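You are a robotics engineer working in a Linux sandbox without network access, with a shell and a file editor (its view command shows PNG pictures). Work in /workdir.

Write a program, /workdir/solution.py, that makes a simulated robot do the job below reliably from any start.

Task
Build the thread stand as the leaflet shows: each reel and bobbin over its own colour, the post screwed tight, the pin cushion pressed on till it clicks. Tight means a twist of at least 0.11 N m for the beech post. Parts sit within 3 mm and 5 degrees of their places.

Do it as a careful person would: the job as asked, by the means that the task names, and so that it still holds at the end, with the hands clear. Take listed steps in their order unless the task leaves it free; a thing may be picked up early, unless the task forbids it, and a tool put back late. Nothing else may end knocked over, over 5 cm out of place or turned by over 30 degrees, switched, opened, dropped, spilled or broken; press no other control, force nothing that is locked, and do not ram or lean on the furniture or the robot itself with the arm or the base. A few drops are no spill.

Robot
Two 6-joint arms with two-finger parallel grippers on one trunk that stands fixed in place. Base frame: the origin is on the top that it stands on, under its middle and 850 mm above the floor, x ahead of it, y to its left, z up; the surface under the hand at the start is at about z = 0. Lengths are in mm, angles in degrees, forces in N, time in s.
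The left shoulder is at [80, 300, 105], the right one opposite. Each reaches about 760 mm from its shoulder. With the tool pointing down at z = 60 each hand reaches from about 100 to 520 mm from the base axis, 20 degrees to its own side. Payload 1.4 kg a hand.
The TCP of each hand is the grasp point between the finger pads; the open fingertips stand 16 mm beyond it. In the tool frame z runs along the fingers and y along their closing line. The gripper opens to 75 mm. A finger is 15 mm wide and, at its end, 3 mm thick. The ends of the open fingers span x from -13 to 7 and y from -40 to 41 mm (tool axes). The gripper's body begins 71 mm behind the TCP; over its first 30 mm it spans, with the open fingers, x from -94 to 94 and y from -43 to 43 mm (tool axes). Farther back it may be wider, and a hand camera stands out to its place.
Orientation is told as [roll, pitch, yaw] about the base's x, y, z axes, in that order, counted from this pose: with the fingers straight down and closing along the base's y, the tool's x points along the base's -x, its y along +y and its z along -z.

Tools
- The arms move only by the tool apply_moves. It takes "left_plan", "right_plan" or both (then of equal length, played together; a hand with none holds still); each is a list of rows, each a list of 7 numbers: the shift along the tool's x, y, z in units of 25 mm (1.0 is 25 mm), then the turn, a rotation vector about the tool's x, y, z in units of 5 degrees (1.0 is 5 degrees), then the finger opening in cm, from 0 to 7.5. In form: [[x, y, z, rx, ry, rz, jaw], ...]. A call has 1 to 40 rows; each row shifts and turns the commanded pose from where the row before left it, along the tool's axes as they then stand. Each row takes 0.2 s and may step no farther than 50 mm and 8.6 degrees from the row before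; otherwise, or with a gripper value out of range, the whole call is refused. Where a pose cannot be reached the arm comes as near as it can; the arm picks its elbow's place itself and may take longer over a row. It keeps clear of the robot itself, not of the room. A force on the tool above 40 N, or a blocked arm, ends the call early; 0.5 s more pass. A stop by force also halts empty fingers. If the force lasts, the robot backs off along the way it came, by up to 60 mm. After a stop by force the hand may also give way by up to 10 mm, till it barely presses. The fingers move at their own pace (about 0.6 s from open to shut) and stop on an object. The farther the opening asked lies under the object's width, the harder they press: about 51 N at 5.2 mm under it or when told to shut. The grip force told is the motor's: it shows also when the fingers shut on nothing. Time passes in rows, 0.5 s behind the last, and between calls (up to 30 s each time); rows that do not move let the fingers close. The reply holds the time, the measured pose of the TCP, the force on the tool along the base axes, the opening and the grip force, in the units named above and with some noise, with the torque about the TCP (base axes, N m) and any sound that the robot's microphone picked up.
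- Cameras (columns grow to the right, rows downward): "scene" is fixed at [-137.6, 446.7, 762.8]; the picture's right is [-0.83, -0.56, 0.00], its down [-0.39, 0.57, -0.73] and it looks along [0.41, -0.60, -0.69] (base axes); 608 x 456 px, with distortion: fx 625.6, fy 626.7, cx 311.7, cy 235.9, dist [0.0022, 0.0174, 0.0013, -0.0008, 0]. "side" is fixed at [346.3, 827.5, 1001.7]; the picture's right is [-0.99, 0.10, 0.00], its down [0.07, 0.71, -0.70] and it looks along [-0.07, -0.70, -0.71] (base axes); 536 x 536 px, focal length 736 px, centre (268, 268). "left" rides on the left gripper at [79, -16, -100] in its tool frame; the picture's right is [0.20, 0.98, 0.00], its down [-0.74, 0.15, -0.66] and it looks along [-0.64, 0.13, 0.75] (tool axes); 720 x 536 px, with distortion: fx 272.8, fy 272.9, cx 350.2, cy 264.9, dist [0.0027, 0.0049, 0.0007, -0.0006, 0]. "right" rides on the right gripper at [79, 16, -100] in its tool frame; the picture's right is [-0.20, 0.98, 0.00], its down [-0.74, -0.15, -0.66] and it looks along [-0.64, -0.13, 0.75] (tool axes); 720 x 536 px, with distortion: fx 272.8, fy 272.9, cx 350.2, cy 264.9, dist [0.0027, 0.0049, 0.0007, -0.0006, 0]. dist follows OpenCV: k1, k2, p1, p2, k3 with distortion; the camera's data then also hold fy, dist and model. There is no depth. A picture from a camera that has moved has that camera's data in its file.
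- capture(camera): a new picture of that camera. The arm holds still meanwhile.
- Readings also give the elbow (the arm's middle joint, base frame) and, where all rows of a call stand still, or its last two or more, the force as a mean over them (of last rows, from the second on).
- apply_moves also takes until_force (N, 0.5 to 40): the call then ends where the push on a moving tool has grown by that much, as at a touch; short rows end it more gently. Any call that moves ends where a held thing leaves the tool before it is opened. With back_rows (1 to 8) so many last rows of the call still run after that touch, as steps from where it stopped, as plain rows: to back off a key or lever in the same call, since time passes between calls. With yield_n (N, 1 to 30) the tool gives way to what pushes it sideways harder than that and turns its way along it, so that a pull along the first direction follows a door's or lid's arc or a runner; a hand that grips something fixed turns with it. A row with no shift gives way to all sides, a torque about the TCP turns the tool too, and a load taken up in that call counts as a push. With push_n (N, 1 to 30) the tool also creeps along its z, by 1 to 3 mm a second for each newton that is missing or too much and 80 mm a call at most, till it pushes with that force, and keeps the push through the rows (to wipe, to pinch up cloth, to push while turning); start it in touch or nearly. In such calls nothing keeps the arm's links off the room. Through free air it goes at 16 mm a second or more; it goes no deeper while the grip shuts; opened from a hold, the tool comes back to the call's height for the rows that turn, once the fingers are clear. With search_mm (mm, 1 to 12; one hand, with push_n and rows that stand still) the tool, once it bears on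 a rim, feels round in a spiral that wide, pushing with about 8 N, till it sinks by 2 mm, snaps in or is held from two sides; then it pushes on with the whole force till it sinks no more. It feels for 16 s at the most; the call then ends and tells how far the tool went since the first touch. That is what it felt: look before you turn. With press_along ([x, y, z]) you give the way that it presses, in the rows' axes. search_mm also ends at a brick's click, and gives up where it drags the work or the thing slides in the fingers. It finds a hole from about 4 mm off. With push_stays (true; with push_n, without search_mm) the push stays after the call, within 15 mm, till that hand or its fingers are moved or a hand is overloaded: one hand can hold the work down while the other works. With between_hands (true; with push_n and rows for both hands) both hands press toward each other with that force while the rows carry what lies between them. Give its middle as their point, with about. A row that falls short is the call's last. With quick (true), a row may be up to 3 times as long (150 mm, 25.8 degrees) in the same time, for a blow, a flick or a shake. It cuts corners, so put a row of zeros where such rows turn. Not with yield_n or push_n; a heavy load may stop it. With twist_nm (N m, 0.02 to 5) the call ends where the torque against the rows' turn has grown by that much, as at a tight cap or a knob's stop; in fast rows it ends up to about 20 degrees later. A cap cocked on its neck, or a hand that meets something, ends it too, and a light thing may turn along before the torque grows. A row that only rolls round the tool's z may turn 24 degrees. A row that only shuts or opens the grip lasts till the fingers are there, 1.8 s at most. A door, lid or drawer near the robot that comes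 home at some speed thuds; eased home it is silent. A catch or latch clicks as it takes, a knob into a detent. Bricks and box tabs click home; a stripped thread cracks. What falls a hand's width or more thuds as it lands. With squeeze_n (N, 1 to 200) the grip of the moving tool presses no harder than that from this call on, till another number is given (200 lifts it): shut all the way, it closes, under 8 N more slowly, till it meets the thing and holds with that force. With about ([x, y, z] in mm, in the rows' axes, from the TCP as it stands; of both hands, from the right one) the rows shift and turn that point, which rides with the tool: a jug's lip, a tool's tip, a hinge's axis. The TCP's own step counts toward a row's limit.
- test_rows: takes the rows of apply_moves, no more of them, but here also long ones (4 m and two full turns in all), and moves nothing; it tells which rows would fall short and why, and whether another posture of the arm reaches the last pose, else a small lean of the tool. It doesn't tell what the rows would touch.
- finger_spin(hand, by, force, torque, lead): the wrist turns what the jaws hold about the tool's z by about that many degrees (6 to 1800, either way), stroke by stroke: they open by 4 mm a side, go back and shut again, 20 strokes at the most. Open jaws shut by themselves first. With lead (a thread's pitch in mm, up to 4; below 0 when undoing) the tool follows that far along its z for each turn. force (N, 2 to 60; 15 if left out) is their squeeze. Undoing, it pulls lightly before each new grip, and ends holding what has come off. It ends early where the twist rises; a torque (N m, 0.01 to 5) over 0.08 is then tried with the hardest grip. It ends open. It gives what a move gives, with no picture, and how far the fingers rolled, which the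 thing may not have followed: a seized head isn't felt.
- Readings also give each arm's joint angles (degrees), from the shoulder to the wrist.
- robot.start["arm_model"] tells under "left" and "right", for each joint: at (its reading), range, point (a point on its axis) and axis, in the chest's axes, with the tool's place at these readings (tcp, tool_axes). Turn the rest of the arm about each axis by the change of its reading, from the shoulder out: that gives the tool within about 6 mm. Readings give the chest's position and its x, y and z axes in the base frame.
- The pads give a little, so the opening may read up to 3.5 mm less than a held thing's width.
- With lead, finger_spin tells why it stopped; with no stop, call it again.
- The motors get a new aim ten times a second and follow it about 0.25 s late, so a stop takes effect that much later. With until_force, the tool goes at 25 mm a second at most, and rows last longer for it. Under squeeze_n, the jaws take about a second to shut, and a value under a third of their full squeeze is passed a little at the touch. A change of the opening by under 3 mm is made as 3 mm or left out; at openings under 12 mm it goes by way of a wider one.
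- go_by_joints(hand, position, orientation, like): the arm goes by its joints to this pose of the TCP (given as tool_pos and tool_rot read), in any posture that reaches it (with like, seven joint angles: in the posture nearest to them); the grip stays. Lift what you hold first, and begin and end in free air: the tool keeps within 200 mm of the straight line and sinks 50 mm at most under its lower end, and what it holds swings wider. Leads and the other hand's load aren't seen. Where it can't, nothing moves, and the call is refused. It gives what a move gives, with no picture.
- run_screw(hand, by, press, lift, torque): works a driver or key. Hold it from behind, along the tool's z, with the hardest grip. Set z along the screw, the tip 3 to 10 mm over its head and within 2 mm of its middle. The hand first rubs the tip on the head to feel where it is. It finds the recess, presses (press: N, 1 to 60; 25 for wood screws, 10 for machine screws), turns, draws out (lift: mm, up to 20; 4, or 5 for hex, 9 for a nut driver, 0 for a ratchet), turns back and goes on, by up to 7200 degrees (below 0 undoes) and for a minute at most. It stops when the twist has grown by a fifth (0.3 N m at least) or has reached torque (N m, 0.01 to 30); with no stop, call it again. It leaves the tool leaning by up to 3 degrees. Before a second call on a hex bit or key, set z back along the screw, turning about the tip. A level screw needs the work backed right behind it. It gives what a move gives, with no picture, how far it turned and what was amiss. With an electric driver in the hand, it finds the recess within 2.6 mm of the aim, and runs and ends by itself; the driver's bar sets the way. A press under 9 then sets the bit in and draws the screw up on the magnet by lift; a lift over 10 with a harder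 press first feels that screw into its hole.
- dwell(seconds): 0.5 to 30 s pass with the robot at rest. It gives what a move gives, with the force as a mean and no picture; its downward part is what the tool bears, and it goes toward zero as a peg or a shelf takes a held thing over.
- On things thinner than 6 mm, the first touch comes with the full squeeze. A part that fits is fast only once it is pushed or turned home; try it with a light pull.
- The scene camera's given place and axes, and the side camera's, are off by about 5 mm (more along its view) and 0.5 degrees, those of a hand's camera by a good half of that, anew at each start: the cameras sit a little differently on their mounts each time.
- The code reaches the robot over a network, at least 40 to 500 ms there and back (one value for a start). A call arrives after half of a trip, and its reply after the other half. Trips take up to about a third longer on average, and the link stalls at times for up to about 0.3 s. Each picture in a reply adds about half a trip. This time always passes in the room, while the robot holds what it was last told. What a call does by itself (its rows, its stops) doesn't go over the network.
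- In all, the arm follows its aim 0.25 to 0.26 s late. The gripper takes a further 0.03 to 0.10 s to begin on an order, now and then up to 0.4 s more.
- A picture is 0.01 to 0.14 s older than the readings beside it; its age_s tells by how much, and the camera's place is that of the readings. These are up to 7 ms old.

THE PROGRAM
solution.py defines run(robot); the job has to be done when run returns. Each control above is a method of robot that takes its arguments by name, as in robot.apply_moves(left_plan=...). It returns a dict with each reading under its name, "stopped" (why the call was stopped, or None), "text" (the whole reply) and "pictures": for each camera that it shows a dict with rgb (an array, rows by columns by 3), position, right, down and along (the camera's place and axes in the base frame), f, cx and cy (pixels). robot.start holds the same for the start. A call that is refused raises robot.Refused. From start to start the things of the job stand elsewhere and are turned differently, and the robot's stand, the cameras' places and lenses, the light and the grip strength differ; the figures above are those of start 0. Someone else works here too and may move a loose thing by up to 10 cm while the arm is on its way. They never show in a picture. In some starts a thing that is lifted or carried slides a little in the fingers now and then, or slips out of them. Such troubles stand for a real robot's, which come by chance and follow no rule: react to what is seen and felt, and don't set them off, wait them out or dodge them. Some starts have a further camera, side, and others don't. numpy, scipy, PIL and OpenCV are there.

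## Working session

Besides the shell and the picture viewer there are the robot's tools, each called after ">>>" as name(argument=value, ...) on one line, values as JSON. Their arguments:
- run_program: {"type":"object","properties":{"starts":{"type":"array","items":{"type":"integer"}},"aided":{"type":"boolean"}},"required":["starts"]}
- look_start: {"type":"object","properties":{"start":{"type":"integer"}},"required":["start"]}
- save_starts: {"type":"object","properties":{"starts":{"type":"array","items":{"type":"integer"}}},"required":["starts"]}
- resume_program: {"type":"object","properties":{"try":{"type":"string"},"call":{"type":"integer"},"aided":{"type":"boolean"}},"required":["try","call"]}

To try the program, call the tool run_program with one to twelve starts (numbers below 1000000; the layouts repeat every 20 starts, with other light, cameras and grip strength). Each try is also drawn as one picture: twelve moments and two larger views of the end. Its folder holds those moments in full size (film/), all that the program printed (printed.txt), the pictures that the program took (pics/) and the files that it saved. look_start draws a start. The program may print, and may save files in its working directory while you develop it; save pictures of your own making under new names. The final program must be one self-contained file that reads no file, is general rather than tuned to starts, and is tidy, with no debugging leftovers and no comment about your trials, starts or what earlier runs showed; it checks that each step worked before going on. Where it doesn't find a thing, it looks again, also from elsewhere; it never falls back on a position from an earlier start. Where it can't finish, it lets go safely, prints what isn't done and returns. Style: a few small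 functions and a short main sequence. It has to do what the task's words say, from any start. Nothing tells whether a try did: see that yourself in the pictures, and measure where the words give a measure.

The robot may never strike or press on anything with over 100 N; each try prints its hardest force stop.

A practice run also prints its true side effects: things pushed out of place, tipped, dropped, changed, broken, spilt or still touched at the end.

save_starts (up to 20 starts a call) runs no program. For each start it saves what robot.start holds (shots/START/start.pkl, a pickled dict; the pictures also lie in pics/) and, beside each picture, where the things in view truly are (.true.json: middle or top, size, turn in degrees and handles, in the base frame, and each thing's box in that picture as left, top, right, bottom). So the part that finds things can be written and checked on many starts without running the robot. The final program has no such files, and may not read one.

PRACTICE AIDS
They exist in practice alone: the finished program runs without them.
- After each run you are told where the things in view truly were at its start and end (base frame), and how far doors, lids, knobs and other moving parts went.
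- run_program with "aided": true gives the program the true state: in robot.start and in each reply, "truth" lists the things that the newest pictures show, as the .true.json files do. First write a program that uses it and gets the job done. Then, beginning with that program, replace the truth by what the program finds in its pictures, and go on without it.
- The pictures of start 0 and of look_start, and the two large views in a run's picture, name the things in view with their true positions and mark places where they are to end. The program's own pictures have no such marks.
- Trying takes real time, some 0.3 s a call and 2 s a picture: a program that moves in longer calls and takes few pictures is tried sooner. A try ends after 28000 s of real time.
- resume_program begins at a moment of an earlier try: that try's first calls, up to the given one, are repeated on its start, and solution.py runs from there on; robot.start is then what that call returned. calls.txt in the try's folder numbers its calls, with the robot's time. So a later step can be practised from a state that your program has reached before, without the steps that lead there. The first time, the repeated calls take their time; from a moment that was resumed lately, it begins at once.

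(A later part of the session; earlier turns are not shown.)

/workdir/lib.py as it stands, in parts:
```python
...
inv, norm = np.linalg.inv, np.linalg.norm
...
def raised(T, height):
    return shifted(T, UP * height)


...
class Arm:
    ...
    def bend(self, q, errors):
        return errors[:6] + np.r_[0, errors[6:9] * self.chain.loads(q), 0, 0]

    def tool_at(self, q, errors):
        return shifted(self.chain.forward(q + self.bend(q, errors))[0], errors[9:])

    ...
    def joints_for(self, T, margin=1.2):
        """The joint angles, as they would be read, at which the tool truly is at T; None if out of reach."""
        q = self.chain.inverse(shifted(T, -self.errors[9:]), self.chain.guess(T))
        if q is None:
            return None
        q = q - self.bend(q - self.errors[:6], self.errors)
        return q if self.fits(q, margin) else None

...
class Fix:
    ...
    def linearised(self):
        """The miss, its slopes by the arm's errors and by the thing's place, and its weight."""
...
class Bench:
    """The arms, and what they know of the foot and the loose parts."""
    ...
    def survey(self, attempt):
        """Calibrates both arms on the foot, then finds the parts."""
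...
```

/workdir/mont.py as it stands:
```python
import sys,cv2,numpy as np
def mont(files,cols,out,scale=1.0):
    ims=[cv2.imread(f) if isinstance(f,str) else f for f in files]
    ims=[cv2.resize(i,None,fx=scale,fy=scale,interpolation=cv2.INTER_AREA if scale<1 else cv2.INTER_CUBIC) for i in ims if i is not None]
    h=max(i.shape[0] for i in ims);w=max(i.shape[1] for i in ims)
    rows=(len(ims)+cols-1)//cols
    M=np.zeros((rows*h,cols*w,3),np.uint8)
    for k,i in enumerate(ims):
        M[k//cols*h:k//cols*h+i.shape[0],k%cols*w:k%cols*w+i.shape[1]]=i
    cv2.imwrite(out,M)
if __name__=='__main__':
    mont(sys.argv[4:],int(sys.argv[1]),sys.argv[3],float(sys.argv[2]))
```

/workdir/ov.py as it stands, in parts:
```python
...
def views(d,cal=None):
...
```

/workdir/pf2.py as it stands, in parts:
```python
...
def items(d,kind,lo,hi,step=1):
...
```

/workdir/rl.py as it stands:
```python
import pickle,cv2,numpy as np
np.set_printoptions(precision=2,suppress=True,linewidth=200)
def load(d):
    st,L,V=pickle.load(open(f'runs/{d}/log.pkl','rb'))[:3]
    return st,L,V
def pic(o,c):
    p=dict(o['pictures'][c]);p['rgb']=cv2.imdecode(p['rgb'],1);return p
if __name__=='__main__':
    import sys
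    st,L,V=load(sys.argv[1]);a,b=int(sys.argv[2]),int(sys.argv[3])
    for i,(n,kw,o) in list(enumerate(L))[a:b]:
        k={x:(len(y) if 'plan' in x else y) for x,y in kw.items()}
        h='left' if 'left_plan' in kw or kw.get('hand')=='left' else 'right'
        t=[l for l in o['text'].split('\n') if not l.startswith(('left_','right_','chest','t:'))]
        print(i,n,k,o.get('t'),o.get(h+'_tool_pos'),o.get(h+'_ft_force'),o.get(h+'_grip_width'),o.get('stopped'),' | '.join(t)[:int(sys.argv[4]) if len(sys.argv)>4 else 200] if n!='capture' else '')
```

```bash
cd /workdir; cat > t17.py <<'E'
import pickle,numpy as np,glob,sys
np.set_printoptions(precision=2,suppress=True,linewidth=200)
R=[]
for d in sorted(glob.glob('runs/029*')+glob.glob('runs/030*')):
    st,L,V,S,SE=pickle.load(open(d+'/log.pkl','rb'))
    for i,h,m0,c0,c,m,T,n in SE:
        if n and abs(L[i][2][h+'_ft_force'][2])<4: R.append((d[5:],i,h,c,m,n,T[:3,3]))
pickle.dump(R,open('/tmp/sends.pkl','wb'))
E
python3 t17.py; python3 - <<'E'
import pickle,numpy as np
np.set_printoptions(precision=2,suppress=True,linewidth=200)
R=pickle.load(open('/tmp/sends.pkl','rb'))
C=np.array([r[3] for r in R]);M=np.array([r[4] for r in R]);D=np.abs(C-M)
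for a,b in((0,25),(25,30),(30,35),(35,40),(40,45),(45,50),(50,55),(55,60),(60,70),(70,90),(90,180)):
    k=(C[:,2]>=a)&(C[:,2]<b)
    if k.any(): print(a,b,k.sum(),'med',np.median(D[k],0),'p95',np.percentile(D[k],95,0),'max',D[k].max(0))
for r in R:
    if np.abs(r[3]-r[4]).max()>3: print(*r)
E
```

```text
0 25 4 med [0.03 1.04 1.82 1.98 0.07 0.1 ] p95 [0.09 2.07 3.69 8.42 0.41 0.48] max [0.1  2.21 3.8  9.47 0.47 0.54]
25 30 10 med [0.07 1.05 1.28 1.12 0.13 0.08] p95 [0.13 1.81 2.4  2.03 0.36 0.51] max [0.14 1.91 2.54 2.37 0.43 0.61]
30 35 25 med [0.06 1.24 1.11 0.94 0.31 0.18] p95 [0.26 2.01 3.44 2.38 0.55 0.67] max [0.29 3.27 3.76 2.48 0.56 0.7 ]
35 40 39 med [0.08 1.24 1.05 0.97 0.2  0.15] p95 [0.21 2.17 2.46 1.75 0.54 0.65] max [0.28 3.5  3.61 2.65 0.7  0.71]
40 45 93 med [0.1  0.97 0.75 0.82 0.23 0.14] p95 [0.37 1.78 2.12 1.68 0.69 0.63] max [0.63 2.29 2.37 2.24 0.96 1.12]
45 50 230 med [0.14 0.64 0.33 0.7  0.12 0.07] p95 [0.42 1.96 1.65 1.36 0.51 0.52] max [0.51 2.56 2.85 3.54 0.84 1.09]
50 55 297 med [0.12 0.58 0.32 0.6  0.2  0.12] p95 [0.45 1.94 1.51 1.32 0.64 0.55] max [0.63 2.62 2.54 2.03 0.94 0.89]
55 60 416 med [0.16 0.15 0.16 0.67 0.11 0.07] p95 [0.46 1.83 1.29 1.17 0.56 0.51] max [0.58 2.78 2.04 1.67 0.9  0.93]
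60 70 763 med [0.13 0.19 0.25 0.83 0.21 0.11] p95 [0.53 1.94 1.42 4.36 0.7  0.67] max [0.95 2.46 2.09 5.72 1.12 1.18]
70 90 1826 med [0.2  0.57 0.37 0.78 0.26 0.18] p95 [0.54 1.66 1.37 4.64 0.75 0.83] max [1.   2.55 2.32 5.9  1.35 1.71]
90 180 3981 med [0.17 0.6  0.58 0.76 0.25 0.25] p95 [0.55 1.3  1.28 1.22 0.82 0.91] max [1.17 2.57 2.11 3.04 1.41 1.48]
029_start10 59 right [65.34 53.4  18.79 83.8  89.16 -4.22] [65.44 51.19 21.82 81.33 89.09 -4.39] 4 [275.23 160.67 166.47]
029_start10 187 right [56.95 48.15 36.31 68.52 89.19 -4.45] [56.74 51.65 32.7  71.17 88.49 -4.42] 33 [350.02 138.61 117.77]
029_start12 257 left [65.08 32.54 66.34 56.73 90.74  6.74] [65.82 32.69 66.8  59.74 90.15  6.93] 1 [235.3  -94.97  99.75]
029_start12 258 left [64.93 32.54 66.4  56.58 90.51  6.74] [65.73 32.66 66.85 59.71 90.02  6.93] 1 [235.56 -94.78  99.75]
029_start12 259 left [64.78 32.54 66.45 56.43 90.38  6.74] [65.6  32.66 66.82 59.69 89.78  7.01] 1 [235.82 -94.91  99.95]
029_start12 260 left [64.63 32.54 66.45 56.28 90.14  6.74] [65.52 32.67 66.82 59.68 89.65  6.93] 1 [236.08 -94.81  99.95]
029_start12 261 left [64.48 32.54 66.45 56.13 90.01  6.74] [65.23 32.61 66.93 59.62 89.21  6.94] 1 [236.87 -94.27  99.89]
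029_start12 262 left [64.33 32.54 66.53 55.98 89.57  6.74] [65.09 32.61 66.95 59.6  88.92  6.94] 1 [237.11 -94.21  99.92]
029_start12 263 left [64.18 32.54 66.55 55.83 89.28  6.74] [65.02 32.6  67.   59.55 88.81  6.93] 1 [237.29 -94.11  99.82]
029_start12 264 left [64.03 32.54 66.6  55.68 89.17  6.74] [64.79 32.58 67.08 59.49 88.41  6.92] 1 [237.8  -93.85  99.65]
029_start12 265 left [64.03 32.54 66.68 55.53 88.77  6.74] [64.67 32.58 67.13 59.43 88.11  6.9 ] 1 [237.86 -93.89  99.57]
029_start12 266 left [63.88 32.54 66.73 55.38 88.47  6.74] [64.62 32.53 67.2  59.38 88.02  6.97] 1 [237.94 -93.8   99.57]
029_start12 267 left [63.73 32.54 66.8  55.23 88.38  6.74] [64.61 32.53 67.24 59.33 88.02  6.96] 1 [238.03 -93.8   99.46]
029_start12 268 left [63.58 32.54 66.84 55.08 88.38  6.74] [64.53 32.51 67.25 59.34 87.85  6.94] 1 [238.11 -93.72  99.57]
029_start12 269 left [63.43 32.54 66.85 54.93 88.21  6.74] [64.28 32.48 67.33 59.28 87.4   6.91] 1 [238.62 -93.38  99.52]
029_start12 270 left [63.28 32.54 66.93 54.78 87.76  6.74] [64.12 32.44 67.41 59.2  87.11  6.94] 1 [238.96 -93.31  99.61]
029_start12 271 left [63.15 32.54 67.01 54.63 87.47  6.74] [64.   32.4  67.48 59.14 86.91  6.92] 1 [239.32 -93.14  99.62]
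029_start12 272 left [63.24 32.54 67.08 54.48 87.27  6.74] [63.98 32.4  67.53 59.08 86.81  6.91] 1 [239.21 -93.24  99.43]
029_start12 273 left [63.09 32.54 67.13 54.33 87.17  6.74] [63.95 32.4  67.53 59.08 86.82  6.96] 1 [239.4  -93.15  99.43]
029_start12 274 left [63.12 32.54 67.13 54.18 87.17  6.74] [63.9  32.43 67.51 59.08 86.71  6.93] 1 [239.48 -93.16  99.34]
029_start12 287 left [63.45 32.43 67.51 56.02 86.71  6.93] [63.92 32.47 67.48 59.07 86.43  7.04] 1 [238.72 -93.71  99.27]
029_start12 288 left [63.42 32.43 67.51 55.87 86.71  6.93] [63.92 32.47 67.48 59.07 86.43  7.04] 1 [238.72 -93.71  99.27]
029_start12 289 left [63.41 32.43 67.51 55.72 86.71  6.93] [63.91 32.45 67.5  59.05 86.43  7.04] 1 [238.75 -93.75  99.35]
029_start12 290 left [63.4  32.43 67.51 55.57 86.71  6.93] [63.9  32.46 67.5  59.04 86.43  7.03] 1 [238.78 -93.78  99.25]
029_start12 291 left [63.4  32.43 67.51 55.42 86.71  6.93] [63.89 32.48 67.5  59.02 86.42  7.02] 1 [238.89 -93.77  99.15]
029_start12 292 left [63.48 32.43 67.51 55.27 86.71  6.93] [63.89 32.48 67.5  59.02 86.42  7.02] 1 [238.89 -93.77  99.15]
029_start12 293 left [63.53 32.43 67.51 55.12 86.71  6.93] [63.89 32.44 67.58 58.95 86.42  7.02] 1 [238.89 -93.77  99.04]
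029_start12 294 left [63.56 32.43 67.51 54.97 86.71  6.93] [63.88 32.46 67.58 58.94 86.42  7.02] 1 [238.99 -93.77  98.94]
029_start12 295 left [63.62 32.43 67.51 54.82 86.71  6.93] [63.85 32.46 67.59 58.94 86.35  7.  ] 1 [238.98 -93.78  98.94]
029_start12 296 left [63.56 32.43 67.51 54.67 86.71  6.93] [63.87 32.45 67.6  58.89 86.43  7.01] 1 [239.03 -93.9   98.95]
029_start12 297 left [63.55 32.43 67.51 54.52 86.71  6.93] [63.84 32.45 67.59 58.9  86.42  6.98] 1 [239.18 -93.86  99.04]
029_start12 298 left [63.82 32.43 67.51 54.37 86.71  6.93] [63.94 32.48 67.57 58.92 86.43  6.99] 1 [239.16 -93.83  98.87]
029_start12 299 left [63.82 30.48 67.51 54.22 86.71  6.93] [63.98 32.3  67.65 58.8  86.48  6.97] 1 [239.29 -93.97  99.79]
029_start12 300 left [63.82 32.15 67.51 54.07 86.71  6.93] [63.86 32.19 67.97 58.56 86.37  6.89] 1 [239.22 -93.71  99.14]
029_start12 301 left [63.82 32.15 67.57 53.92 86.71  6.93] [63.86 32.21 67.97 58.55 86.37  6.9 ] 1 [239.25 -93.79  99.04]
029_start12 302 left [63.82 32.15 67.57 53.77 86.71  6.93] [63.84 32.23 67.96 58.56 86.35  6.89] 1 [239.22 -93.76  98.95]
029_start12 303 left [63.82 32.15 67.57 53.62 86.71  6.93] [63.88 32.24 67.95 58.55 86.37  6.91] 1 [239.25 -93.86  98.95]
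029_start12 304 left [63.82 32.15 67.57 53.47 86.71  6.93] [63.9  32.24 67.91 58.55 86.37  6.92] 1 [239.3  -93.99  99.13]
029_start12 305 left [63.82 32.15 67.57 53.32 86.71  6.93] [63.83 32.24 67.93 58.55 86.35  6.88] 1 [239.36 -93.88  99.03]
029_start12 306 left [63.82 32.15 67.57 53.17 86.71  6.93] [63.85 32.25 67.91 58.54 86.37  6.89] 1 [239.42 -94.01  99.03]
029_start12 322 left [63.81 31.58 67.98 55.15 86.37  6.89] [63.9  31.74 68.3  58.32 86.3   6.91] 1 [238.77 -93.66 101.03]
029_start12 323 left [63.81 31.59 67.98 55.   86.37  6.89] [63.89 31.74 68.29 58.31 86.3   6.9 ] 1 [238.79 -93.7  101.03]
029_start12 324 left [63.81 31.59 67.98 54.85 86.37  6.89] [63.88 31.73 68.3  58.28 86.3   6.9 ] 1 [238.84 -93.8  101.1 ]
029_start12 325 left [63.81 31.59 67.98 54.7  86.37  6.89] [63.85 31.73 68.3  58.28 86.29  6.88] 1 [238.85 -93.79 101.1 ]
029_start12 326 left [63.81 31.59 67.98 54.55 86.37  6.89] [63.89 31.78 68.24 58.31 86.3   6.9 ] 1 [238.89 -93.89 101.01]
029_start12 327 left [63.81 31.63 67.98 54.4  86.37  6.89] [63.85 31.77 68.21 58.32 86.29  6.88] 1 [238.92 -93.91 101.19]
029_start12 328 left [63.81 31.63 67.98 54.25 86.37  6.89] [63.83 31.71 68.29 58.24 86.31  6.93] 1 [238.92 -94.   101.28]
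029_start12 329 left [63.81 31.63 67.98 54.1  86.37  6.89] [63.81 31.69 68.33 58.21 86.31  6.91] 1 [238.96 -93.93 101.27]
029_start12 330 left [63.81 31.63 67.98 53.95 86.37  6.89] [63.83 31.79 68.19 58.31 86.29  6.87] 1 [239.05 -94.03 101.18]
029_start12 331 left [63.81 31.64 67.98 53.8  86.37  6.89] [63.83 31.79 68.19 58.31 86.29  6.87] 1 [239.05 -94.03 101.18]
029_start12 332 left [63.81 31.64 67.98 53.65 86.37  6.89] [63.86 31.77 68.2  58.28 86.36  6.88] 1 [239.2  -94.07 101.27]
029_start12 333 left [63.81 31.64 67.98 53.5  86.37  6.89] [63.95 31.78 68.19 58.27 86.39  6.87] 1 [239.33 -94.08 101.26]
029_start12 334 left [63.81 31.64 67.98 53.35 86.37  6.89] [63.9  31.79 68.19 58.26 86.37  6.91] 1 [239.33 -94.12 101.16]
029_start12 335 left [63.81 31.64 67.98 53.2  86.37  6.89] [63.98 31.76 68.2  58.28 86.41  6.89] 1 [239.3  -93.97 101.27]
029_start12 336 left [64.17 31.64 67.98 53.05 86.37  6.89] [64.1  31.81 68.2  58.25 86.41  6.9 ] 1 [239.36 -94.1  100.98]
029_start12 337 left [64.37 31.66 67.98 52.9  86.37  6.89] [64.09 31.8  68.22 58.2  86.29  6.83] 1 [239.47 -94.19 100.93]
029_start12 338 left [64.44 31.66 67.98 52.75 86.37  6.89] [64.12 31.85 68.17 58.21 86.33  6.86] 1 [239.52 -94.33 100.85]
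029_start12 351 left [63.78 31.85 68.17 55.11 86.33  6.86] [63.85 31.81 68.32 58.18 86.2   6.94] 1 [239.04 -94.07 100.48]
029_start12 352 left [63.78 31.85 68.17 54.96 86.33  6.86] [63.85 31.81 68.32 58.18 86.2   6.94] 1 [239.04 -94.07 100.48]
029_start12 353 left [63.78 31.85 68.17 54.81 86.33  6.86] [63.89 31.81 68.29 58.19 86.29  6.91] 1 [239.1  -94.13 100.59]
029_start12 354 left [63.78 31.85 68.17 54.66 86.33  6.86] [63.89 31.83 68.28 58.17 86.29  6.91] 1 [239.14 -94.21 100.49]
029_start12 355 left [63.78 31.85 68.17 54.51 86.33  6.86] [63.95 31.84 68.29 58.16 86.3   6.95] 1 [239.13 -94.24 100.4 ]
029_start12 356 left [63.78 31.85 68.17 54.36 86.33  6.86] [63.97 31.88 68.22 58.21 86.29  6.89] 1 [239.19 -94.27 100.4 ]
029_start12 357 left [63.78 31.85 68.17 54.21 86.33  6.86] [63.92 31.83 68.3  58.12 86.31  6.92] 1 [239.22 -94.34 100.39]
029_start12 358 left [63.78 31.85 68.17 54.06 86.33  6.86] [63.96 31.87 68.24 58.19 86.29  6.89] 1 [239.23 -94.29 100.4 ]
029_start12 359 left [63.78 31.85 68.17 53.91 86.33  6.86] [63.86 31.82 68.32 58.08 86.2   6.89] 1 [239.29 -94.4  100.44]
029_start12 360 left [63.78 31.85 68.17 53.76 86.33  6.86] [63.92 31.82 68.31 58.08 86.31  6.92] 1 [239.28 -94.45 100.46]
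029_start12 361 left [63.78 31.85 68.17 53.61 86.33  6.86] [63.92 31.83 68.32 58.07 86.31  6.92] 1 [239.29 -94.45 100.37]
029_start12 362 left [63.78 31.85 68.17 53.46 86.33  6.86] [63.89 31.85 68.31 58.06 86.3   6.9 ] 1 [239.33 -94.52 100.26]
029_start12 363 left [63.78 29.85 68.17 53.31 86.33  6.86] [63.86 31.77 68.25 58.14 86.39  6.85] 1 [239.56 -94.35 101.12]
029_start12 364 left [63.78 31.62 68.17 53.16 86.33  6.86] [63.89 31.8  68.32 58.1  86.3   6.87] 1 [239.49 -94.24 100.53]
029_start12 365 left [63.78 31.65 68.17 53.01 86.33  6.86] [63.89 31.82 68.31 58.08 86.3   6.87] 1 [239.53 -94.32 100.43]
029_start12 366 left [63.78 31.67 68.17 52.86 86.33  6.86] [63.88 31.83 68.31 58.07 86.3   6.86] 1 [239.55 -94.36 100.33]
029_start12 367 left [63.78 29.84 68.17 52.71 86.33  6.86] [63.92 31.79 68.2  58.07 86.4   6.82] 1 [239.81 -94.74 101.18]
029_start12 368 left [63.78 31.64 68.17 52.56 86.33  6.86] [64.05 31.8  68.28 58.06 86.39  6.84] 1 [239.67 -94.51 100.72]
029_start12 369 left [63.78 31.65 68.17 52.41 86.33  6.86] [64.06 31.82 68.27 58.04 86.39  6.84] 1 [239.71 -94.6  100.62]
029_start12 370 left [63.78 31.67 68.17 52.26 86.33  6.86] [63.89 31.77 68.33 57.98 86.29  6.8 ] 1 [239.76 -94.61 100.76]
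029_start12 392 left [63.74 31.54 68.51 54.47 86.29  6.8 ] [63.89 31.72 68.87 57.58 86.2   6.87] 1 [239.3  -94.29  98.75]
029_start12 393 left [63.74 29.71 68.51 54.32 86.29  6.8 ] [63.93 31.7  68.76 57.6  86.24  6.82] 1 [239.59 -94.57  99.4 ]
029_start12 394 left [63.74 31.55 68.51 54.17 86.29  6.8 ] [63.9  31.7  68.92 57.5  86.21  6.87] 1 [239.46 -94.42  98.71]
029_start12 395 left [63.74 29.68 68.52 54.02 86.29  6.8 ] [63.86 31.68 68.86 57.56 86.2   6.78] 1 [239.51 -94.34  99.11]
029_start12 396 left [63.74 31.53 68.52 53.87 86.29  6.8 ] [63.76 31.69 68.95 57.5  86.08  6.78] 1 [239.35 -94.29  98.61]
029_start12 397 left [63.74 29.66 68.55 53.72 86.29  6.8 ] [63.81 31.66 68.84 57.51 86.3   6.81] 1 [239.79 -94.56  99.37]
029_start12 398 left [63.74 31.51 68.55 53.57 86.29  6.8 ] [63.75 31.61 69.   57.42 86.19  6.78] 1 [239.73 -94.29  98.94]
029_start12 399 left [64.17 31.51 68.6  53.42 86.29  6.8 ] [63.96 31.69 68.95 57.41 86.19  6.78] 1 [239.84 -94.51  98.65]
029_start12 400 left [64.37 29.67 68.6  53.27 86.29  6.8 ] [63.97 31.62 68.85 57.48 86.27  6.78] 1 [239.88 -94.59  99.54]
029_start12 401 left [64.37 31.47 68.6  53.12 86.29  6.8 ] [64.07 31.72 68.83 57.49 86.18  6.76] 1 [239.91 -94.62  98.95]
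029_start12 402 left [64.38 31.57 68.6  52.97 86.29  6.8 ] [64.08 31.73 68.83 57.47 86.18  6.76] 1 [239.95 -94.7   98.85]
029_start12 403 left [64.37 29.74 68.6  52.82 86.29  6.8 ] [64.08 31.68 68.73 57.52 86.31  6.79] 1 [240.03 -94.86  99.64]
029_start12 404 left [64.38 31.53 68.6  52.67 86.29  6.8 ] [64.06 31.74 68.8  57.47 86.16  6.69] 1 [239.99 -94.76  98.94]
029_start12 405 left [64.38 31.59 68.6  52.52 86.29  6.8 ] [64.09 31.78 68.73 57.52 86.24  6.7 ] 1 [240.02 -94.86  98.96]
029_start12 419 left [63.7  29.56 68.73 54.3  86.24  6.7 ] [63.78 31.56 68.94 57.41 86.18  6.69] 1 [239.92 -94.5   99.63]
029_start12 420 left [63.7  31.41 68.73 54.15 86.24  6.7 ] [63.86 31.6  68.99 57.4  86.14  6.75] 1 [239.81 -94.38  99.05]
029_start12 421 left [63.7  29.56 68.73 54.   86.24  6.7 ] [63.81 31.49 68.97 57.41 86.19  6.71] 1 [239.86 -94.41 100.02]
029_start12 422 left [63.7  31.34 68.73 53.85 86.24  6.7 ] [63.76 31.51 69.09 57.34 86.08  6.68] 1 [239.78 -94.23  99.32]
029_start12 423 left [63.7  29.5  68.73 53.7  86.24  6.7 ] [63.82 31.32 69.27 57.15 86.3   6.71] 1 [240.05 -94.2   99.85]
029_start12 424 left [64.14 31.17 68.87 53.55 86.24  6.7 ] [64.04 31.36 69.29 57.08 86.1   6.73] 1 [239.94 -94.51  99.52]
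029_start12 425 left [64.1  31.21 68.89 53.4  86.24  6.7 ] [64.   31.36 69.31 57.07 86.1   6.7 ] 1 [239.93 -94.45  99.43]
029_start12 426 left [64.1  29.37 68.91 53.25 86.24  6.7 ] [64.05 31.29 69.21 57.16 86.31  6.73] 1 [240.14 -94.34 100.32]
029_start12 427 left [64.35 31.14 68.91 53.1  86.24  6.7 ] [64.07 31.37 69.28 57.07 86.2   6.68] 1 [240.22 -94.42  99.41]
029_start12 428 left [64.38 29.38 68.91 52.95 86.24  6.7 ] [64.1  30.91 69.79 56.6  86.27  6.69] 1 [240.06 -94.49 100.54]
029_start12 429 left [64.12 30.76 69.39 52.8  86.24  6.7 ] [64.04 30.88 70.35 56.22 86.22  6.72] 1 [239.75 -93.92  98.2 ]
029_start12 430 left [64.12 28.73 69.95 52.65 86.24  6.7 ] [64.11 30.81 70.23 56.3  86.35  6.76] 1 [239.76 -94.04  99.27]
029_start12 431 left [64.12 28.58 69.95 52.5  86.24  6.7 ] [64.02 30.67 70.29 56.23 86.28  6.7 ] 1 [239.83 -94.07  99.98]
029_start12 432 left [64.12 30.52 69.95 52.35 86.24  6.7 ] [64.02 30.65 70.64 55.94 86.26  6.76] 1 [239.7  -93.94  98.6 ]
029_start12 433 left [64.12 28.55 70.24 52.2  86.24  6.7 ] [64.03 30.3  70.79 55.81 86.32  6.76] 1 [239.68 -93.89 100.47]
029_start12 434 left [64.12 30.15 70.39 52.05 86.24  6.7 ] [64.1  30.32 70.95 55.69 86.32  6.74] 1 [239.63 -93.75  99.6 ]
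029_start12 435 left [64.12 30.17 70.55 51.9  86.24  6.7 ] [64.   30.33 71.   55.65 86.21  6.75] 1 [239.56 -93.75  99.28]
029_start12 436 left [64.12 28.33 70.6  51.75 86.24  6.7 ] [64.   30.26 70.94 55.69 86.32  6.73] 1 [239.61 -93.83 100.08]
029_start12 437 left [64.12 30.11 70.6  51.6  86.24  6.7 ] [63.98 30.29 71.01 55.61 86.31  6.73] 1 [239.62 -93.85  99.49]
029_start12 451 left [63.7  29.71 71.19 52.32 86.31  6.73] [63.8  29.8  71.52 55.35 86.18  6.72] 1 [239.23 -93.02 100.78]
029_start12 452 left [63.7  29.71 71.19 52.17 86.31  6.73] [63.74 29.78 71.56 55.31 86.16  6.69] 1 [239.24 -92.98 100.67]
029_start12 453 left [63.7  29.71 71.19 52.02 86.31  6.73] [63.76 29.81 71.52 55.34 86.17  6.7 ] 1 [239.26 -93.03 100.68]
< truncated lines 125-272 >
...52] 1 [242.73 -92.98 101.5 ]
029_start12 697 left [62.88 27.86 74.02 46.93 85.24  6.45] [63.04 28.01 74.55 52.07 85.01  6.5 ] 1 [242.71 -92.92 100.88]
029_start12 698 left [62.88 26.04 74.15 46.78 85.24  6.45] [63.1  27.95 74.45 52.13 85.1   6.47] 1 [242.8  -93.05 101.75]
029_start12 699 left [62.88 27.8  74.15 46.63 85.24  6.45] [63.11 28.01 74.55 52.08 85.01  6.48] 1 [242.72 -92.89 100.88]
029_start12 712 left [61.5  27.68 74.55 48.92 84.17  6.48] [62.27 27.78 74.8  52.03 83.82  6.58] 1 [243.46 -91.65 101.78]
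029_start12 713 left [61.64 27.68 74.55 48.77 84.17  6.48] [62.27 27.78 74.8  52.03 83.82  6.58] 1 [243.46 -91.65 101.78]
029_start12 714 left [61.73 27.68 74.55 48.62 84.17  6.48] [62.25 27.79 74.82 51.96 83.71  6.52] 1 [243.51 -91.84 101.67]
029_start12 715 left [61.67 27.68 74.55 48.47 84.07  6.48] [62.22 27.78 74.84 51.96 83.65  6.5 ] 1 [243.49 -91.75 101.68]
029_start12 716 left [61.59 27.68 74.55 48.32 84.01  6.48] [62.13 27.76 74.87 51.93 83.51  6.51] 1 [243.77 -91.68 101.78]
029_start12 717 left [61.61 27.68 74.55 48.17 83.87  6.48] [62.12 27.78 74.87 51.92 83.51  6.51] 1 [243.86 -91.68 101.68]
029_start12 718 left [61.7  27.68 74.55 48.02 83.87  6.48] [62.12 27.81 74.82 51.94 83.5   6.52] 1 [243.87 -91.76 101.68]
029_start12 719 left [61.71 27.68 74.55 47.87 83.86  6.48] [62.11 27.78 74.83 51.91 83.51  6.5 ] 1 [244.04 -91.78 101.86]
029_start12 720 left [61.82 27.68 74.55 47.72 83.86  6.48] [62.11 27.8  74.82 51.9  83.51  6.5 ] 1 [244.08 -91.86 101.76]
029_start12 721 left [61.86 27.68 74.55 47.57 83.86  6.48] [62.11 27.8  74.82 51.9  83.51  6.5 ] 1 [244.08 -91.86 101.76]
029_start12 722 left [61.86 27.68 74.55 47.42 83.86  6.48] [62.11 27.83 74.76 51.93 83.51  6.5 ] 1 [244.15 -91.98 101.86]
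029_start12 723 left [61.86 27.68 74.55 47.27 83.86  6.48] [62.11 27.81 74.8  51.89 83.51  6.5 ] 1 [244.14 -91.97 101.85]
029_start12 724 left [61.86 27.68 74.55 47.12 83.86  6.48] [62.1  27.82 74.8  51.88 83.51  6.49] 1 [244.23 -91.97 101.75]
029_start12 725 left [62.08 27.68 74.55 46.97 83.86  6.48] [62.16 27.85 74.74 51.92 83.5   6.47] 1 [244.3  -92.06 101.85]
029_start12 726 left [62.08 27.7  74.55 46.82 83.86  6.48] [62.21 27.82 74.79 51.88 83.52  6.49] 1 [244.26 -92.01 101.77]
029_start12 727 left [62.08 27.7  74.55 46.67 83.86  6.48] [62.2  27.84 74.79 51.87 83.52  6.48] 1 [244.28 -92.04 101.67]
029_start12 728 left [62.08 27.7  74.55 46.52 83.86  6.48] [62.18 27.87 74.75 51.93 83.5   6.48] 1 [244.26 -92.   101.67]
029_start12 729 left [62.08 27.72 74.55 46.37 83.86  6.48] [62.16 27.87 74.77 51.88 83.5   6.47] 1 [244.31 -92.07 101.56]
029_start12 730 left [62.08 27.72 74.55 46.22 83.86  6.48] [62.13 27.82 74.82 51.78 83.52  6.51] 1 [244.38 -92.27 101.72]
029_start12 731 left [62.08 27.72 74.55 46.07 83.86  6.48] [62.11 27.84 74.81 51.77 83.51  6.47] 1 [244.45 -92.32 101.62]
029_start12 743 left [61.11 27.84 74.81 48.64 83.17  6.47] [61.77 27.79 74.94 51.81 82.81  6.55] 1 [244.55 -91.56 101.64]
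029_start12 744 left [61.15 27.84 74.81 48.49 83.17  6.47] [61.73 27.75 74.98 51.79 82.8   6.53] 1 [244.73 -91.36 101.73]
029_start12 745 left [61.71 27.84 74.81 48.34 83.16  6.47] [61.87 27.79 74.92 51.81 82.81  6.55] 1 [244.8  -91.52 101.73]
029_start12 746 left [61.51 27.84 74.81 48.19 83.16  6.47] [61.8  27.79 74.94 51.81 82.83  6.6 ] 1 [244.74 -91.48 101.65]
029_start12 747 left [61.48 27.84 74.81 48.04 83.16  6.47] [61.8  27.81 74.93 51.79 82.82  6.57] 1 [244.8  -91.55 101.54]
029_start12 748 left [61.5  27.84 74.81 47.89 83.16  6.47] [61.78 27.79 74.93 51.71 82.77  6.58] 1 [244.89 -91.91 101.79]
029_start12 749 left [61.41 27.84 74.81 47.74 83.13  6.47] [61.74 27.78 74.97 51.67 82.71  6.53] 1 [244.76 -91.95 101.69]
029_start12 750 left [61.3  27.84 74.81 47.59 83.07  6.47] [61.72 27.81 74.95 51.7  82.7   6.52] 1 [244.83 -91.86 101.6 ]
029_start12 751 left [61.27 27.84 74.81 47.44 83.06  6.47] [61.71 27.79 74.98 51.66 82.71  6.51] 1 [244.91 -91.88 101.6 ]
029_start12 752 left [61.3  27.84 74.81 47.29 83.06  6.47] [61.71 27.79 74.98 51.66 82.71  6.51] 1 [244.91 -91.88 101.6 ]
029_start12 753 left [61.32 27.84 74.81 47.14 83.06  6.47] [61.7  27.8  74.97 51.66 82.71  6.5 ] 1 [245.01 -91.88 101.59]
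029_start12 754 left [61.38 27.84 74.81 46.99 83.06  6.47] [61.7  27.82 74.97 51.64 82.71  6.51] 1 [245.05 -91.96 101.5 ]
029_start12 755 left [61.42 27.84 74.81 46.84 83.06  6.47] [61.69 27.75 75.02 51.65 82.71  6.49] 1 [245.01 -91.69 101.69]
029_start12 756 left [61.67 27.84 74.81 46.69 83.06  6.47] [61.74 27.79 74.98 51.66 82.71  6.53] 1 [245.06 -91.83 101.6 ]
029_start12 757 left [61.45 27.84 74.81 46.54 83.06  6.47] [61.69 27.77 75.02 51.63 82.71  6.5 ] 1 [245.05 -91.77 101.59]
029_start12 758 left [61.67 27.84 74.81 46.39 83.06  6.47] [61.73 27.8  74.95 51.66 82.69  6.46] 1 [245.14 -91.93 101.68]
029_start12 759 left [61.47 27.84 74.81 46.24 83.05  6.47] [61.71 27.78 75.   51.62 82.75  6.51] 1 [245.05 -91.86 101.6 ]
029_start12 760 left [61.43 27.84 74.81 46.09 83.05  6.47] [61.69 27.79 75.   51.61 82.74  6.5 ] 1 [245.1  -91.93 101.5 ]
029_start12 761 left [61.44 27.84 74.81 45.94 83.05  6.47] [61.69 27.79 75.   51.61 82.74  6.5 ] 1 [245.1  -91.93 101.5 ]
029_start12 762 left [61.44 27.84 74.81 45.79 83.05  6.47] [61.7  27.78 75.02 51.58 82.82  6.5 ] 1 [245.14 -91.96 101.52]
029_start12 763 left [61.46 27.84 74.81 45.64 83.05  6.47] [61.7  27.76 75.06 51.54 82.82  6.5 ] 1 [245.14 -91.97 101.51]
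029_start12 781 left [62.45 27.53 75.06 48.59 82.65  6.5 ] [62.09 27.63 74.96 51.65 82.56  6.48] 1 [243.98 -92.42 102.98]
029_start12 782 left [62.45 27.53 75.06 48.44 82.65  6.5 ] [62.11 27.67 74.92 51.66 82.56  6.5 ] 1 [244.04 -92.54 102.89]
029_start12 783 left [62.45 27.53 75.06 48.29 82.65  6.5 ] [62.13 27.64 74.94 51.64 82.63  6.52] 1 [244.09 -92.52 102.97]
029_start12 784 left [62.51 27.53 75.06 48.14 82.65  6.5 ] [62.15 27.66 74.93 51.63 82.66  6.53] 1 [244.09 -92.61 102.87]
029_start12 785 left [62.56 27.53 75.06 47.99 82.65  6.5 ] [62.16 27.67 74.93 51.62 82.67  6.54] 1 [244.   -92.71 102.87]
029_start12 786 left [62.52 27.53 75.06 47.84 82.65  6.5 ] [62.16 27.68 74.94 51.62 82.73  6.53] 1 [244.16 -92.62 102.67]
029_start12 787 left [62.64 27.53 75.06 47.69 82.65  6.5 ] [62.17 27.67 74.93 51.58 82.74  6.54] 1 [244.21 -92.8  102.85]
029_start12 788 left [62.72 27.53 75.06 47.54 82.65  6.5 ] [62.2  27.66 74.96 51.53 82.75  6.55] 1 [244.12 -92.91 102.73]
029_start12 789 left [62.71 27.53 75.06 47.39 82.65  6.5 ] [62.21 27.66 74.96 51.53 82.77  6.49] 1 [244.12 -92.9  102.73]
029_start12 790 left [62.73 27.53 75.06 47.24 82.65  6.5 ] [62.21 27.67 74.97 51.53 82.77  6.49] 1 [244.12 -92.9  102.64]
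029_start12 791 left [62.75 27.53 75.06 47.09 82.65  6.5 ] [62.22 27.69 74.94 51.52 82.83  6.5 ] 1 [244.22 -92.99 102.62]
029_start12 792 left [62.86 27.54 75.06 46.94 82.65  6.5 ] [62.2  27.71 74.88 51.51 82.87  6.5 ] 1 [244.48 -93.24 102.78]
029_start12 793 left [63.01 27.56 75.06 46.79 82.65  6.5 ] [62.24 27.74 74.87 51.5  82.91  6.43] 1 [244.53 -93.26 102.59]
029_start12 794 left [63.16 27.59 75.06 46.64 82.65  6.5 ] [62.46 27.75 74.89 51.52 83.21  6.42] 1 [243.72 -93.44 102.19]
029_start12 795 left [63.07 27.6  75.06 46.49 82.85  6.5 ] [62.46 27.73 74.94 51.49 83.25  6.42] 1 [243.78 -93.34 102.09]
029_start12 796 left [63.14 27.6  75.06 46.34 82.89  6.5 ] [62.49 27.68 74.99 51.41 83.31  6.34] 1 [243.82 -93.42 102.25]
029_start12 797 left [63.29 27.6  75.06 46.19 82.95  6.5 ] [62.52 27.71 74.97 51.41 83.31  6.36] 1 [243.64 -93.62 102.15]
029_start12 798 left [63.15 27.6  75.06 46.04 82.95  6.5 ] [62.51 27.71 74.98 51.39 83.29  6.29] 1 [243.7  -93.62 102.04]
029_start12 814 left [63.18 26.94 74.98 48.32 83.29  6.29] [62.69 27.06 75.19 51.35 83.64  6.32] 1 [243.1 -93.1 105.6]
029_start12 815 left [63.15 26.94 74.98 48.17 83.29  6.29] [62.69 27.06 75.18 51.35 83.66  6.26] 1 [243.18 -93.1  105.6 ]
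029_start12 816 left [63.21 26.94 74.98 48.02 83.3   6.29] [62.69 27.06 75.18 51.35 83.66  6.26] 1 [243.18 -93.1  105.6 ]
029_start12 817 left [63.26 26.94 74.98 47.87 83.3   6.29] [62.72 27.07 75.17 51.35 83.72  6.28] 1 [243.09 -93.19 105.59]
029_start12 818 left [63.26 26.94 74.98 47.72 83.36  6.29] [62.72 27.07 75.17 51.35 83.72  6.28] 1 [243.09 -93.19 105.59]
029_start12 819 left [63.27 26.94 74.98 47.57 83.36  6.29] [62.76 27.05 75.17 51.31 83.83  6.3 ] 1 [243.21 -93.29 105.66]
029_start12 820 left [63.42 26.94 74.98 47.42 83.47  6.29] [62.8  27.09 75.17 51.29 83.89  6.32] 1 [243.13 -93.48 105.46]
029_start12 821 left [63.46 26.94 74.98 47.27 83.53  6.29] [62.83 27.08 75.17 51.3  83.92  6.25] 1 [243.04 -93.46 105.45]
029_start12 822 left [63.51 26.94 74.98 47.12 83.56  6.29] [62.82 27.09 75.16 51.3  83.92  6.24] 1 [243.06 -93.5  105.45]
029_start12 823 left [63.55 26.94 74.98 46.97 83.56  6.29] [62.89 27.11 75.09 51.34 84.02  6.22] 1 [242.96 -93.65 105.54]
029_start12 824 left [63.56 26.96 74.98 46.82 83.66  6.29] [62.93 27.12 75.07 51.34 84.1   6.19] 1 [242.97 -93.73 105.52]
029_start12 825 left [63.64 26.97 74.98 46.67 83.74  6.29] [62.94 27.12 75.07 51.34 84.14  6.19] 1 [242.97 -93.73 105.52]
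029_start12 826 left [63.76 26.97 74.98 46.52 83.78  6.29] [62.97 27.11 75.09 51.3  84.21  6.21] 1 [242.99 -93.83 105.5 ]
029_start12 827 left [63.91 26.97 74.98 46.37 83.85  6.29] [62.98 27.14 75.02 51.31 84.26  6.21] 1 [243.19 -94.02 105.67]
029_start12 828 left [64.06 26.99 74.98 46.22 83.9   6.29] [63.11 27.17 74.95 51.34 84.46  6.23] 1 [242.84 -94.3  105.66]
029_start12 829 left [64.15 27.02 74.98 46.07 84.1   6.29] [63.24 27.16 74.93 51.31 84.72  6.18] 1 [242.69 -94.56 105.71]
029_start12 830 left [64.3  27.02 74.98 45.92 84.36  6.29] [63.37 27.17 74.91 51.32 84.95  6.2 ] 1 [242.44 -94.73 105.68]
029_start12 845 left [63.91 27.17 74.91 48.39 84.95  6.2 ] [63.45 27.15 74.88 51.54 85.11  6.19] 1 [241.95 -94.12 105.74]
029_start12 846 left [63.87 27.17 74.91 48.24 84.95  6.2 ] [63.43 27.16 74.89 51.54 85.11  6.18] 1 [241.94 -94.08 105.65]
029_start12 847 left [63.85 27.17 74.91 48.09 84.95  6.2 ] [63.44 27.17 74.88 51.53 85.11  6.18] 1 [241.98 -94.16 105.65]
029_start12 848 left [63.84 27.17 74.91 47.94 84.95  6.2 ] [63.44 27.08 74.99 51.42 85.11  6.18] 1 [242.   -94.15 105.81]
029_start12 849 left [63.85 27.17 74.91 47.79 84.95  6.2 ] [63.44 27.08 74.99 51.42 85.11  6.18] 1 [242.   -94.15 105.81]
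029_start12 850 left [63.86 27.17 74.91 47.64 84.95  6.2 ] [63.45 27.11 74.96 51.42 85.11  6.18] 1 [242.04 -94.24 105.71]
029_start12 851 left [63.86 27.17 74.91 47.49 84.95  6.2 ] [63.47 27.12 74.95 51.43 85.21  6.17] 1 [242.17 -94.21 105.7 ]
029_start12 852 left [64.01 27.17 74.91 47.34 84.95  6.2 ] [63.49 27.11 74.94 51.43 85.23  6.21] 1 [242.07 -94.32 105.79]
029_start12 853 left [64.07 27.17 74.91 47.19 84.95  6.2 ] [63.49 27.12 74.94 51.42 85.22  6.18] 1 [242.09 -94.3  105.69]
029_start12 854 left [64.15 27.17 74.91 47.04 84.95  6.2 ] [63.49 27.13 74.93 51.42 85.21  6.15] 1 [242.12 -94.39 105.68]
029_start12 855 left [64.22 27.17 74.91 46.89 84.95  6.2 ] [63.55 27.11 74.94 51.39 85.31  6.15] 1 [242.   -94.5  105.77]
029_start12 856 left [64.23 27.17 74.91 46.74 84.95  6.2 ] [63.54 27.11 74.97 51.34 85.29  6.08] 1 [242.07 -94.52 105.65]
029_start12 857 left [64.31 27.17 74.91 46.59 84.95  6.2 ] [63.57 27.13 74.93 51.38 85.36  6.1 ] 1 [242.01 -94.6  105.66]
029_start12 858 left [64.35 27.17 74.91 46.44 85.    6.2 ] [63.59 27.18 74.83 51.39 85.41  6.11] 1 [242.21 -94.88 105.74]
029_start12 859 left [64.49 27.17 74.91 46.29 85.05  6.2 ] [63.61 27.17 74.84 51.36 85.45  6.07] 1 [242.22 -94.97 105.81]
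029_start12 860 left [64.64 27.17 74.91 46.14 85.09  6.2 ] [63.64 27.18 74.83 51.36 85.49  6.08] 1 [242.13 -95.07 105.8 ]
029_start12 861 left [64.71 27.17 74.91 45.99 85.13  6.2 ] [63.71 27.17 74.85 51.32 85.6   6.06] 1 [241.96 -95.26 105.78]
029_start12 862 left [64.63 27.17 74.91 45.84 85.24  6.2 ] [63.81 27.18 74.85 51.31 85.79  6.06] 1 [241.8  -95.34 105.57]
029_start12 878 left [64.37 27.18 74.85 48.34 85.79  6.06] [63.93 27.24 74.86 51.38 85.99  6.07] 1 [241.39 -95.18 105.01]
029_start12 879 left [64.48 27.18 74.85 48.19 85.79  6.06] [63.96 27.2  74.93 51.31 85.99  6.09] 1 [241.2  -95.28 104.99]
029_start12 880 left [64.41 27.18 74.85 48.04 85.79  6.06] [63.94 27.22 74.92 51.3  85.99  6.08] 1 [241.24 -95.34 104.89]
029_start12 881 left [64.38 27.18 74.85 47.89 85.79  6.06] [63.94 27.21 74.91 51.3  85.99  6.08] 1 [241.24 -95.34 104.98]
029_start12 882 left [64.36 27.18 74.85 47.74 85.79  6.06] [63.95 27.2  74.92 51.31 85.99  6.09] 1 [241.22 -95.31 104.98]
029_start12 883 left [64.35 27.18 74.85 47.59 85.79  6.06] [63.96 27.23 74.9  51.29 86.05  6.1 ] 1 [241.35 -95.39 104.88]
029_start12 884 left [64.41 27.18 74.85 47.44 85.79  6.06] [64.   27.25 74.85 51.33 86.11  6.11] 1 [241.26 -95.49 104.98]
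029_start12 885 left [64.43 27.18 74.85 47.29 85.79  6.06] [64.03 27.23 74.89 51.3  86.19  6.08] 1 [241.27 -95.47 104.86]
029_start12 886 left [64.53 25.3  74.85 47.14 85.83  6.06] [64.11 27.07 74.98 51.2  86.41  6.05] 1 [241.31 -95.48 105.58]
029_start12 887 left [64.68 26.92 74.85 46.99 86.05  6.06] [64.15 27.12 75.08 51.12 86.4   6.07] 1 [241.03 -95.56 104.8 ]
029_start12 888 left [64.76 25.17 74.85 46.84 86.05  6.06] [64.21 27.11 75.   51.13 86.56  6.01] 1 [241.15 -95.75 105.16]
029_start12 889 left [64.91 26.96 74.85 46.69 86.2   6.06] [64.26 27.18 75.04 51.11 86.6   6.05] 1 [240.87 -95.83 104.49]
029_start12 890 left [64.95 25.19 74.85 46.54 86.24  6.06] [64.29 27.06 74.99 51.08 86.7   5.97] 1 [241.08 -96.03 105.59]
029_start12 891 left [65.1  26.91 74.85 46.39 86.34  6.06] [64.38 27.09 75.36 50.81 86.77  5.9 ] 1 [240.5  -95.9  103.64]
029_start12 892 left [65.03 24.98 74.96 46.24 86.41  6.06] [64.53 27.06 75.22 50.9  87.11  6.02] 1 [240.37 -96.18 104.47]
029_start12 893 left [65.1  24.83 74.96 46.09 86.75  6.06] [64.56 26.84 75.47 50.7  87.19  5.94] 1 [240.38 -95.98 104.9 ]
029_start12 894 left [65.25 24.68 75.07 45.94 86.83  6.06] [64.57 26.85 75.4  50.69 87.21  5.95] 1 [240.48 -96.27 105.16]
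029_start12 902 left [71.   21.94 91.17 39.06 99.16  7.62] [70.54 19.37 91.09 36.03 98.58  7.85] 1 [225.38 -95.32  89.08]
029_start2 632 right [61.07 44.27 34.79 83.97 90.12  1.39] [60.78 45.02 31.66 84.65 89.61  1.21] 7 [267.85 142.87 169.29]
029_start3 133 right [55.49 51.11 31.01 80.03 94.82 13.07] [55.43 49.22 34.13 77.69 94.35 12.49] 15 [338.63  97.15 119.45]
029_start5 147 right [54.57 50.84 31.94 79.86 92.64 12.46] [54.47 48.82 35.7  77.47 92.24 11.77] 15 [344.58  91.88 117.57]
029_start9 150 right [53.83 54.75 24.71 85.01 91.73  8.37] [53.83 56.01 20.91 86.5  91.26  7.83] 16 [348.72 100.8  123.11]
030_start40 119 right [57.15 47.48 34.86 75.72 96.52 23.58] [56.95 50.75 31.34 78.2  95.96 23.23] 13 [325.68  98.59 119.82]
030_start40 130 right [57.55 60.73 19.23 85.59 96.19 23.23] [57.57 60.11 19.61 76.11 96.25 23.19] 3 [344.81 133.03  96.09]
030_start40 331 right [50.13 38.7  45.07 85.87 90.57 -0.51] [50.28 37.27 46.67 82.32 91.06  0.57] 16 [326.99   8.92 155.19]
```

```bash
cd /workdir; python3 - <<'E'
from ov import *
st,arms,V=views('030_start40',True)
a=arms['right'];print(a.errors)
q=np.array([57.5,53.4,38.,73.1,96.2,23.1]);a.links=q;T=a.tool;print(T[:3,3],q+a.bend(q,a.errors))
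for h in (0,8,16,25):
    r=a.joints_for(raised(T,h));print(h,r,None if r is None else a.tool_at(r,a.errors)[:3,3])
print(a.chain.points,a.chain.axes,a.chain.rest)
L=load('030_start40')[1];print(np.array(L[130][1]['right_plan']))
E
```

```text
[-1.09 -0.53 -0.71  5.21 -1.48 -0.14  0.04  0.22  0.16  0.02 -0.02 -1.38]
[323.12 101.97  70.01] [56.41 53.29 38.29 78.34 94.72 22.96]
0 [57.5  53.4  38.   73.11 96.2  23.1 ] [323.1  101.94  70.  ]
8 [57.5  54.46 34.17 75.9  96.2  23.1 ] [323.1  101.94  78.01]
16 [57.5  56.04 29.28 79.21 96.2  23.1 ] [323.11 101.95  86.01]
25 [57.5  59.68 20.01 84.87 96.2  23.1 ] [323.11 101.95  95.02]
[[  60.  -300.2   64. ]
 [  80.  -300.   104.9]
 [ 191.7 -298.9  344.2]
 [ 442.8 -296.4  367.5]
 [ 482.1 -296.   293.3]
 [ 442.5 -296.   258.2]] [[ 0.    0.    1.  ]
 [-0.01  1.    0.  ]
 [-0.01  1.    0.  ]
 [-0.01  1.    0.  ]
 [-1.   -0.01  0.  ]
 [-0.    0.01 -1.  ]] [ 0.57 25.02 73.43 81.72 89.31  0.89]
[[-0.12 -0.   -0.46  0.    0.01 -0.    0.  ]
 [-0.08 -0.   -0.32  0.    0.   -0.    0.  ]
 [-0.08 -0.   -0.31  0.    0.01 -0.    0.  ]
 [ 0.    0.    0.    0.    0.    0.    0.  ]]
```

```bash
cd /workdir
python3 t16.py $(ls runs | grep -E '^030') 2>&1 | grep -E "grip \+ [12] |stopped" | cut -c1-200
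cat > rp.py <<'E'
from lib import *
import lib,sys
from rl import load
class Replay:
    class Refused(Exception): pass
    def __init__(s,d): s.start,s.L,_=load(d);s.i=0
    def __getattr__(s,name):
        def call(**kw):
            n,k,o=s.L[s.i];s.i+=1;assert n==name,(s.i,n,name)
            if 'pictures' in o: o=dict(o,pictures={c:dict(p,rgb=cv2.imdecode(p['rgb'],1)) for c,p in o['pictures'].items()})
            return o
        return call
if __name__=='__main__':
    old=lib.calibrate;got=[]
    lib.calibrate=lambda f:(old(f),got.append(list(f)))[0]
    for d in sys.argv[1:]:
        b=Bench(Replay(d))
        try: b.survey(0)
        except AssertionError as e: print(d,'diverged',e);continue
        out=[]
        for f in got[-1]:
            if f.thing.kind=='foot':
                m,_,_,W=f.linearised();out.append(f'{f.arm.side[0]}{np.sqrt(m@W@m):.0f}/{norm(m[:2]):.0f}')
        print(d,' '.join(out),flush=True)
E
(python3 rp.py 030_start{15,13,14,16,18,26} > /tmp/a.txt 2>&1 &); python3 rp.py 030_start{19,37,40,43,52,66}; sleep 8; cat /tmp/a.txt
```

```text
030_start40 130 after grip + 1 brass spindle dz -29.9 tool dz 30 tilt 0 0 w 4.4 
030_start43 217 after grip + 1 brass spindle dz -16.3 tool dz 23 tilt 0 2 w 4.6 
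030_start19 r20/17 r19/14 r2/2 r3/2 r5/4 r4/1 r2/1 l6/4 l3/2 l2/2 l3/2 l3/2 l4/1 l4/2
030_start37 r4/1 r2/1 r2/1 r2/0 r2/1 r2/1 r2/1 r2/1 r3/0 r2/1 r3/1 l1/0 l1/0 l1/0 l1/0 l1/1 l1/0 l2/1 l2/0 l1/0 l2/0
030_start40 r1/1 r2/1 r1/1 r1/1 r2/2 r2/1 r2/1 r1/0 r1/0 r3/2 r3/1 l1/1 l1/1 l1/1 l2/1 l2/1 l3/0 l3/2 l2/1 l5/4 l3/1
030_start43 r3/1 r2/1 r2/1 r1/0 r2/1 r3/1 r3/1 r2/1 r5/0 r3/2 r5/2 l1/0 l1/1 l1/0 l1/0 l2/1 l2/0 l3/1 l2/0 l3/2 l3/1
030_start52 r2/1 r2/1 r1/1 r1/1 r2/1 r1/0 r3/1 r1/1 r2/0 r3/2 r4/2 l2/1 l1/1 l1/1 l2/0 l1/0 l3/1 l2/1 l3/1 l5/4 l4/2
030_start66 r2/0 r2/1 r1/1 r1/1 r1/1 r2/0 r2/1 r2/1 r3/1 r2/1 r4/1 l2/1 l2/0 l1/0 l2/0 l3/1 l3/2 l4/2 l4/1 l2/0 l4/1
030_start15 r30/22 r2/1 r3/2 r9/6 r11/3 r3/2 l3/1 l2/2 l1/1 l2/2 l3/1 l2/1 l3/1
030_start13 r2/1 r1/1 r1/1 r1/0 r2/1 r2/0 r2/1 r2/1 r1/0 r1/1 r4/1 l3/1 l2/1 l1/0 l3/0 l3/1 l3/1 l4/2 l4/1 l3/2 l4/1
030_start14 r2/0 r3/1 r1/1 r2/0 r2/0 r4/1 r3/1 r3/1 r4/0 r3/2 r5/3 l1/1 l1/1 l1/0 l3/0 l3/2 l3/1 l4/1 l3/2 l3/2
030_start16 r5/2 r3/2 r2/1 r3/1 r2/1 r3/0 r3/2 r4/1 r5/1 r3/2 r5/2 l1/1 l1/0 l1/0 l1/1 l1/1 l0/0 l2/1 l2/1 l3/2 l2/1
030_start18 r3/2 r1/1 r1/1 r1/0 r1/1 r2/0 r3/2 r3/0 r2/2 r2/1 r4/3 l3/1 l2/1 l2/1 l3/1 l3/1 l3/1 l4/2 l4/0 l3/1 l5/3
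030_start26 r2/0 r2/1 r1/1 r1/0 r2/1 r2/1 r2/1 r2/1 r3/0 r3/2 r4/1 l2/2 l1/1 l2/1 l2/0 l3/1 l4/1 l4/1 l4/1 l2/1 l5/3
```

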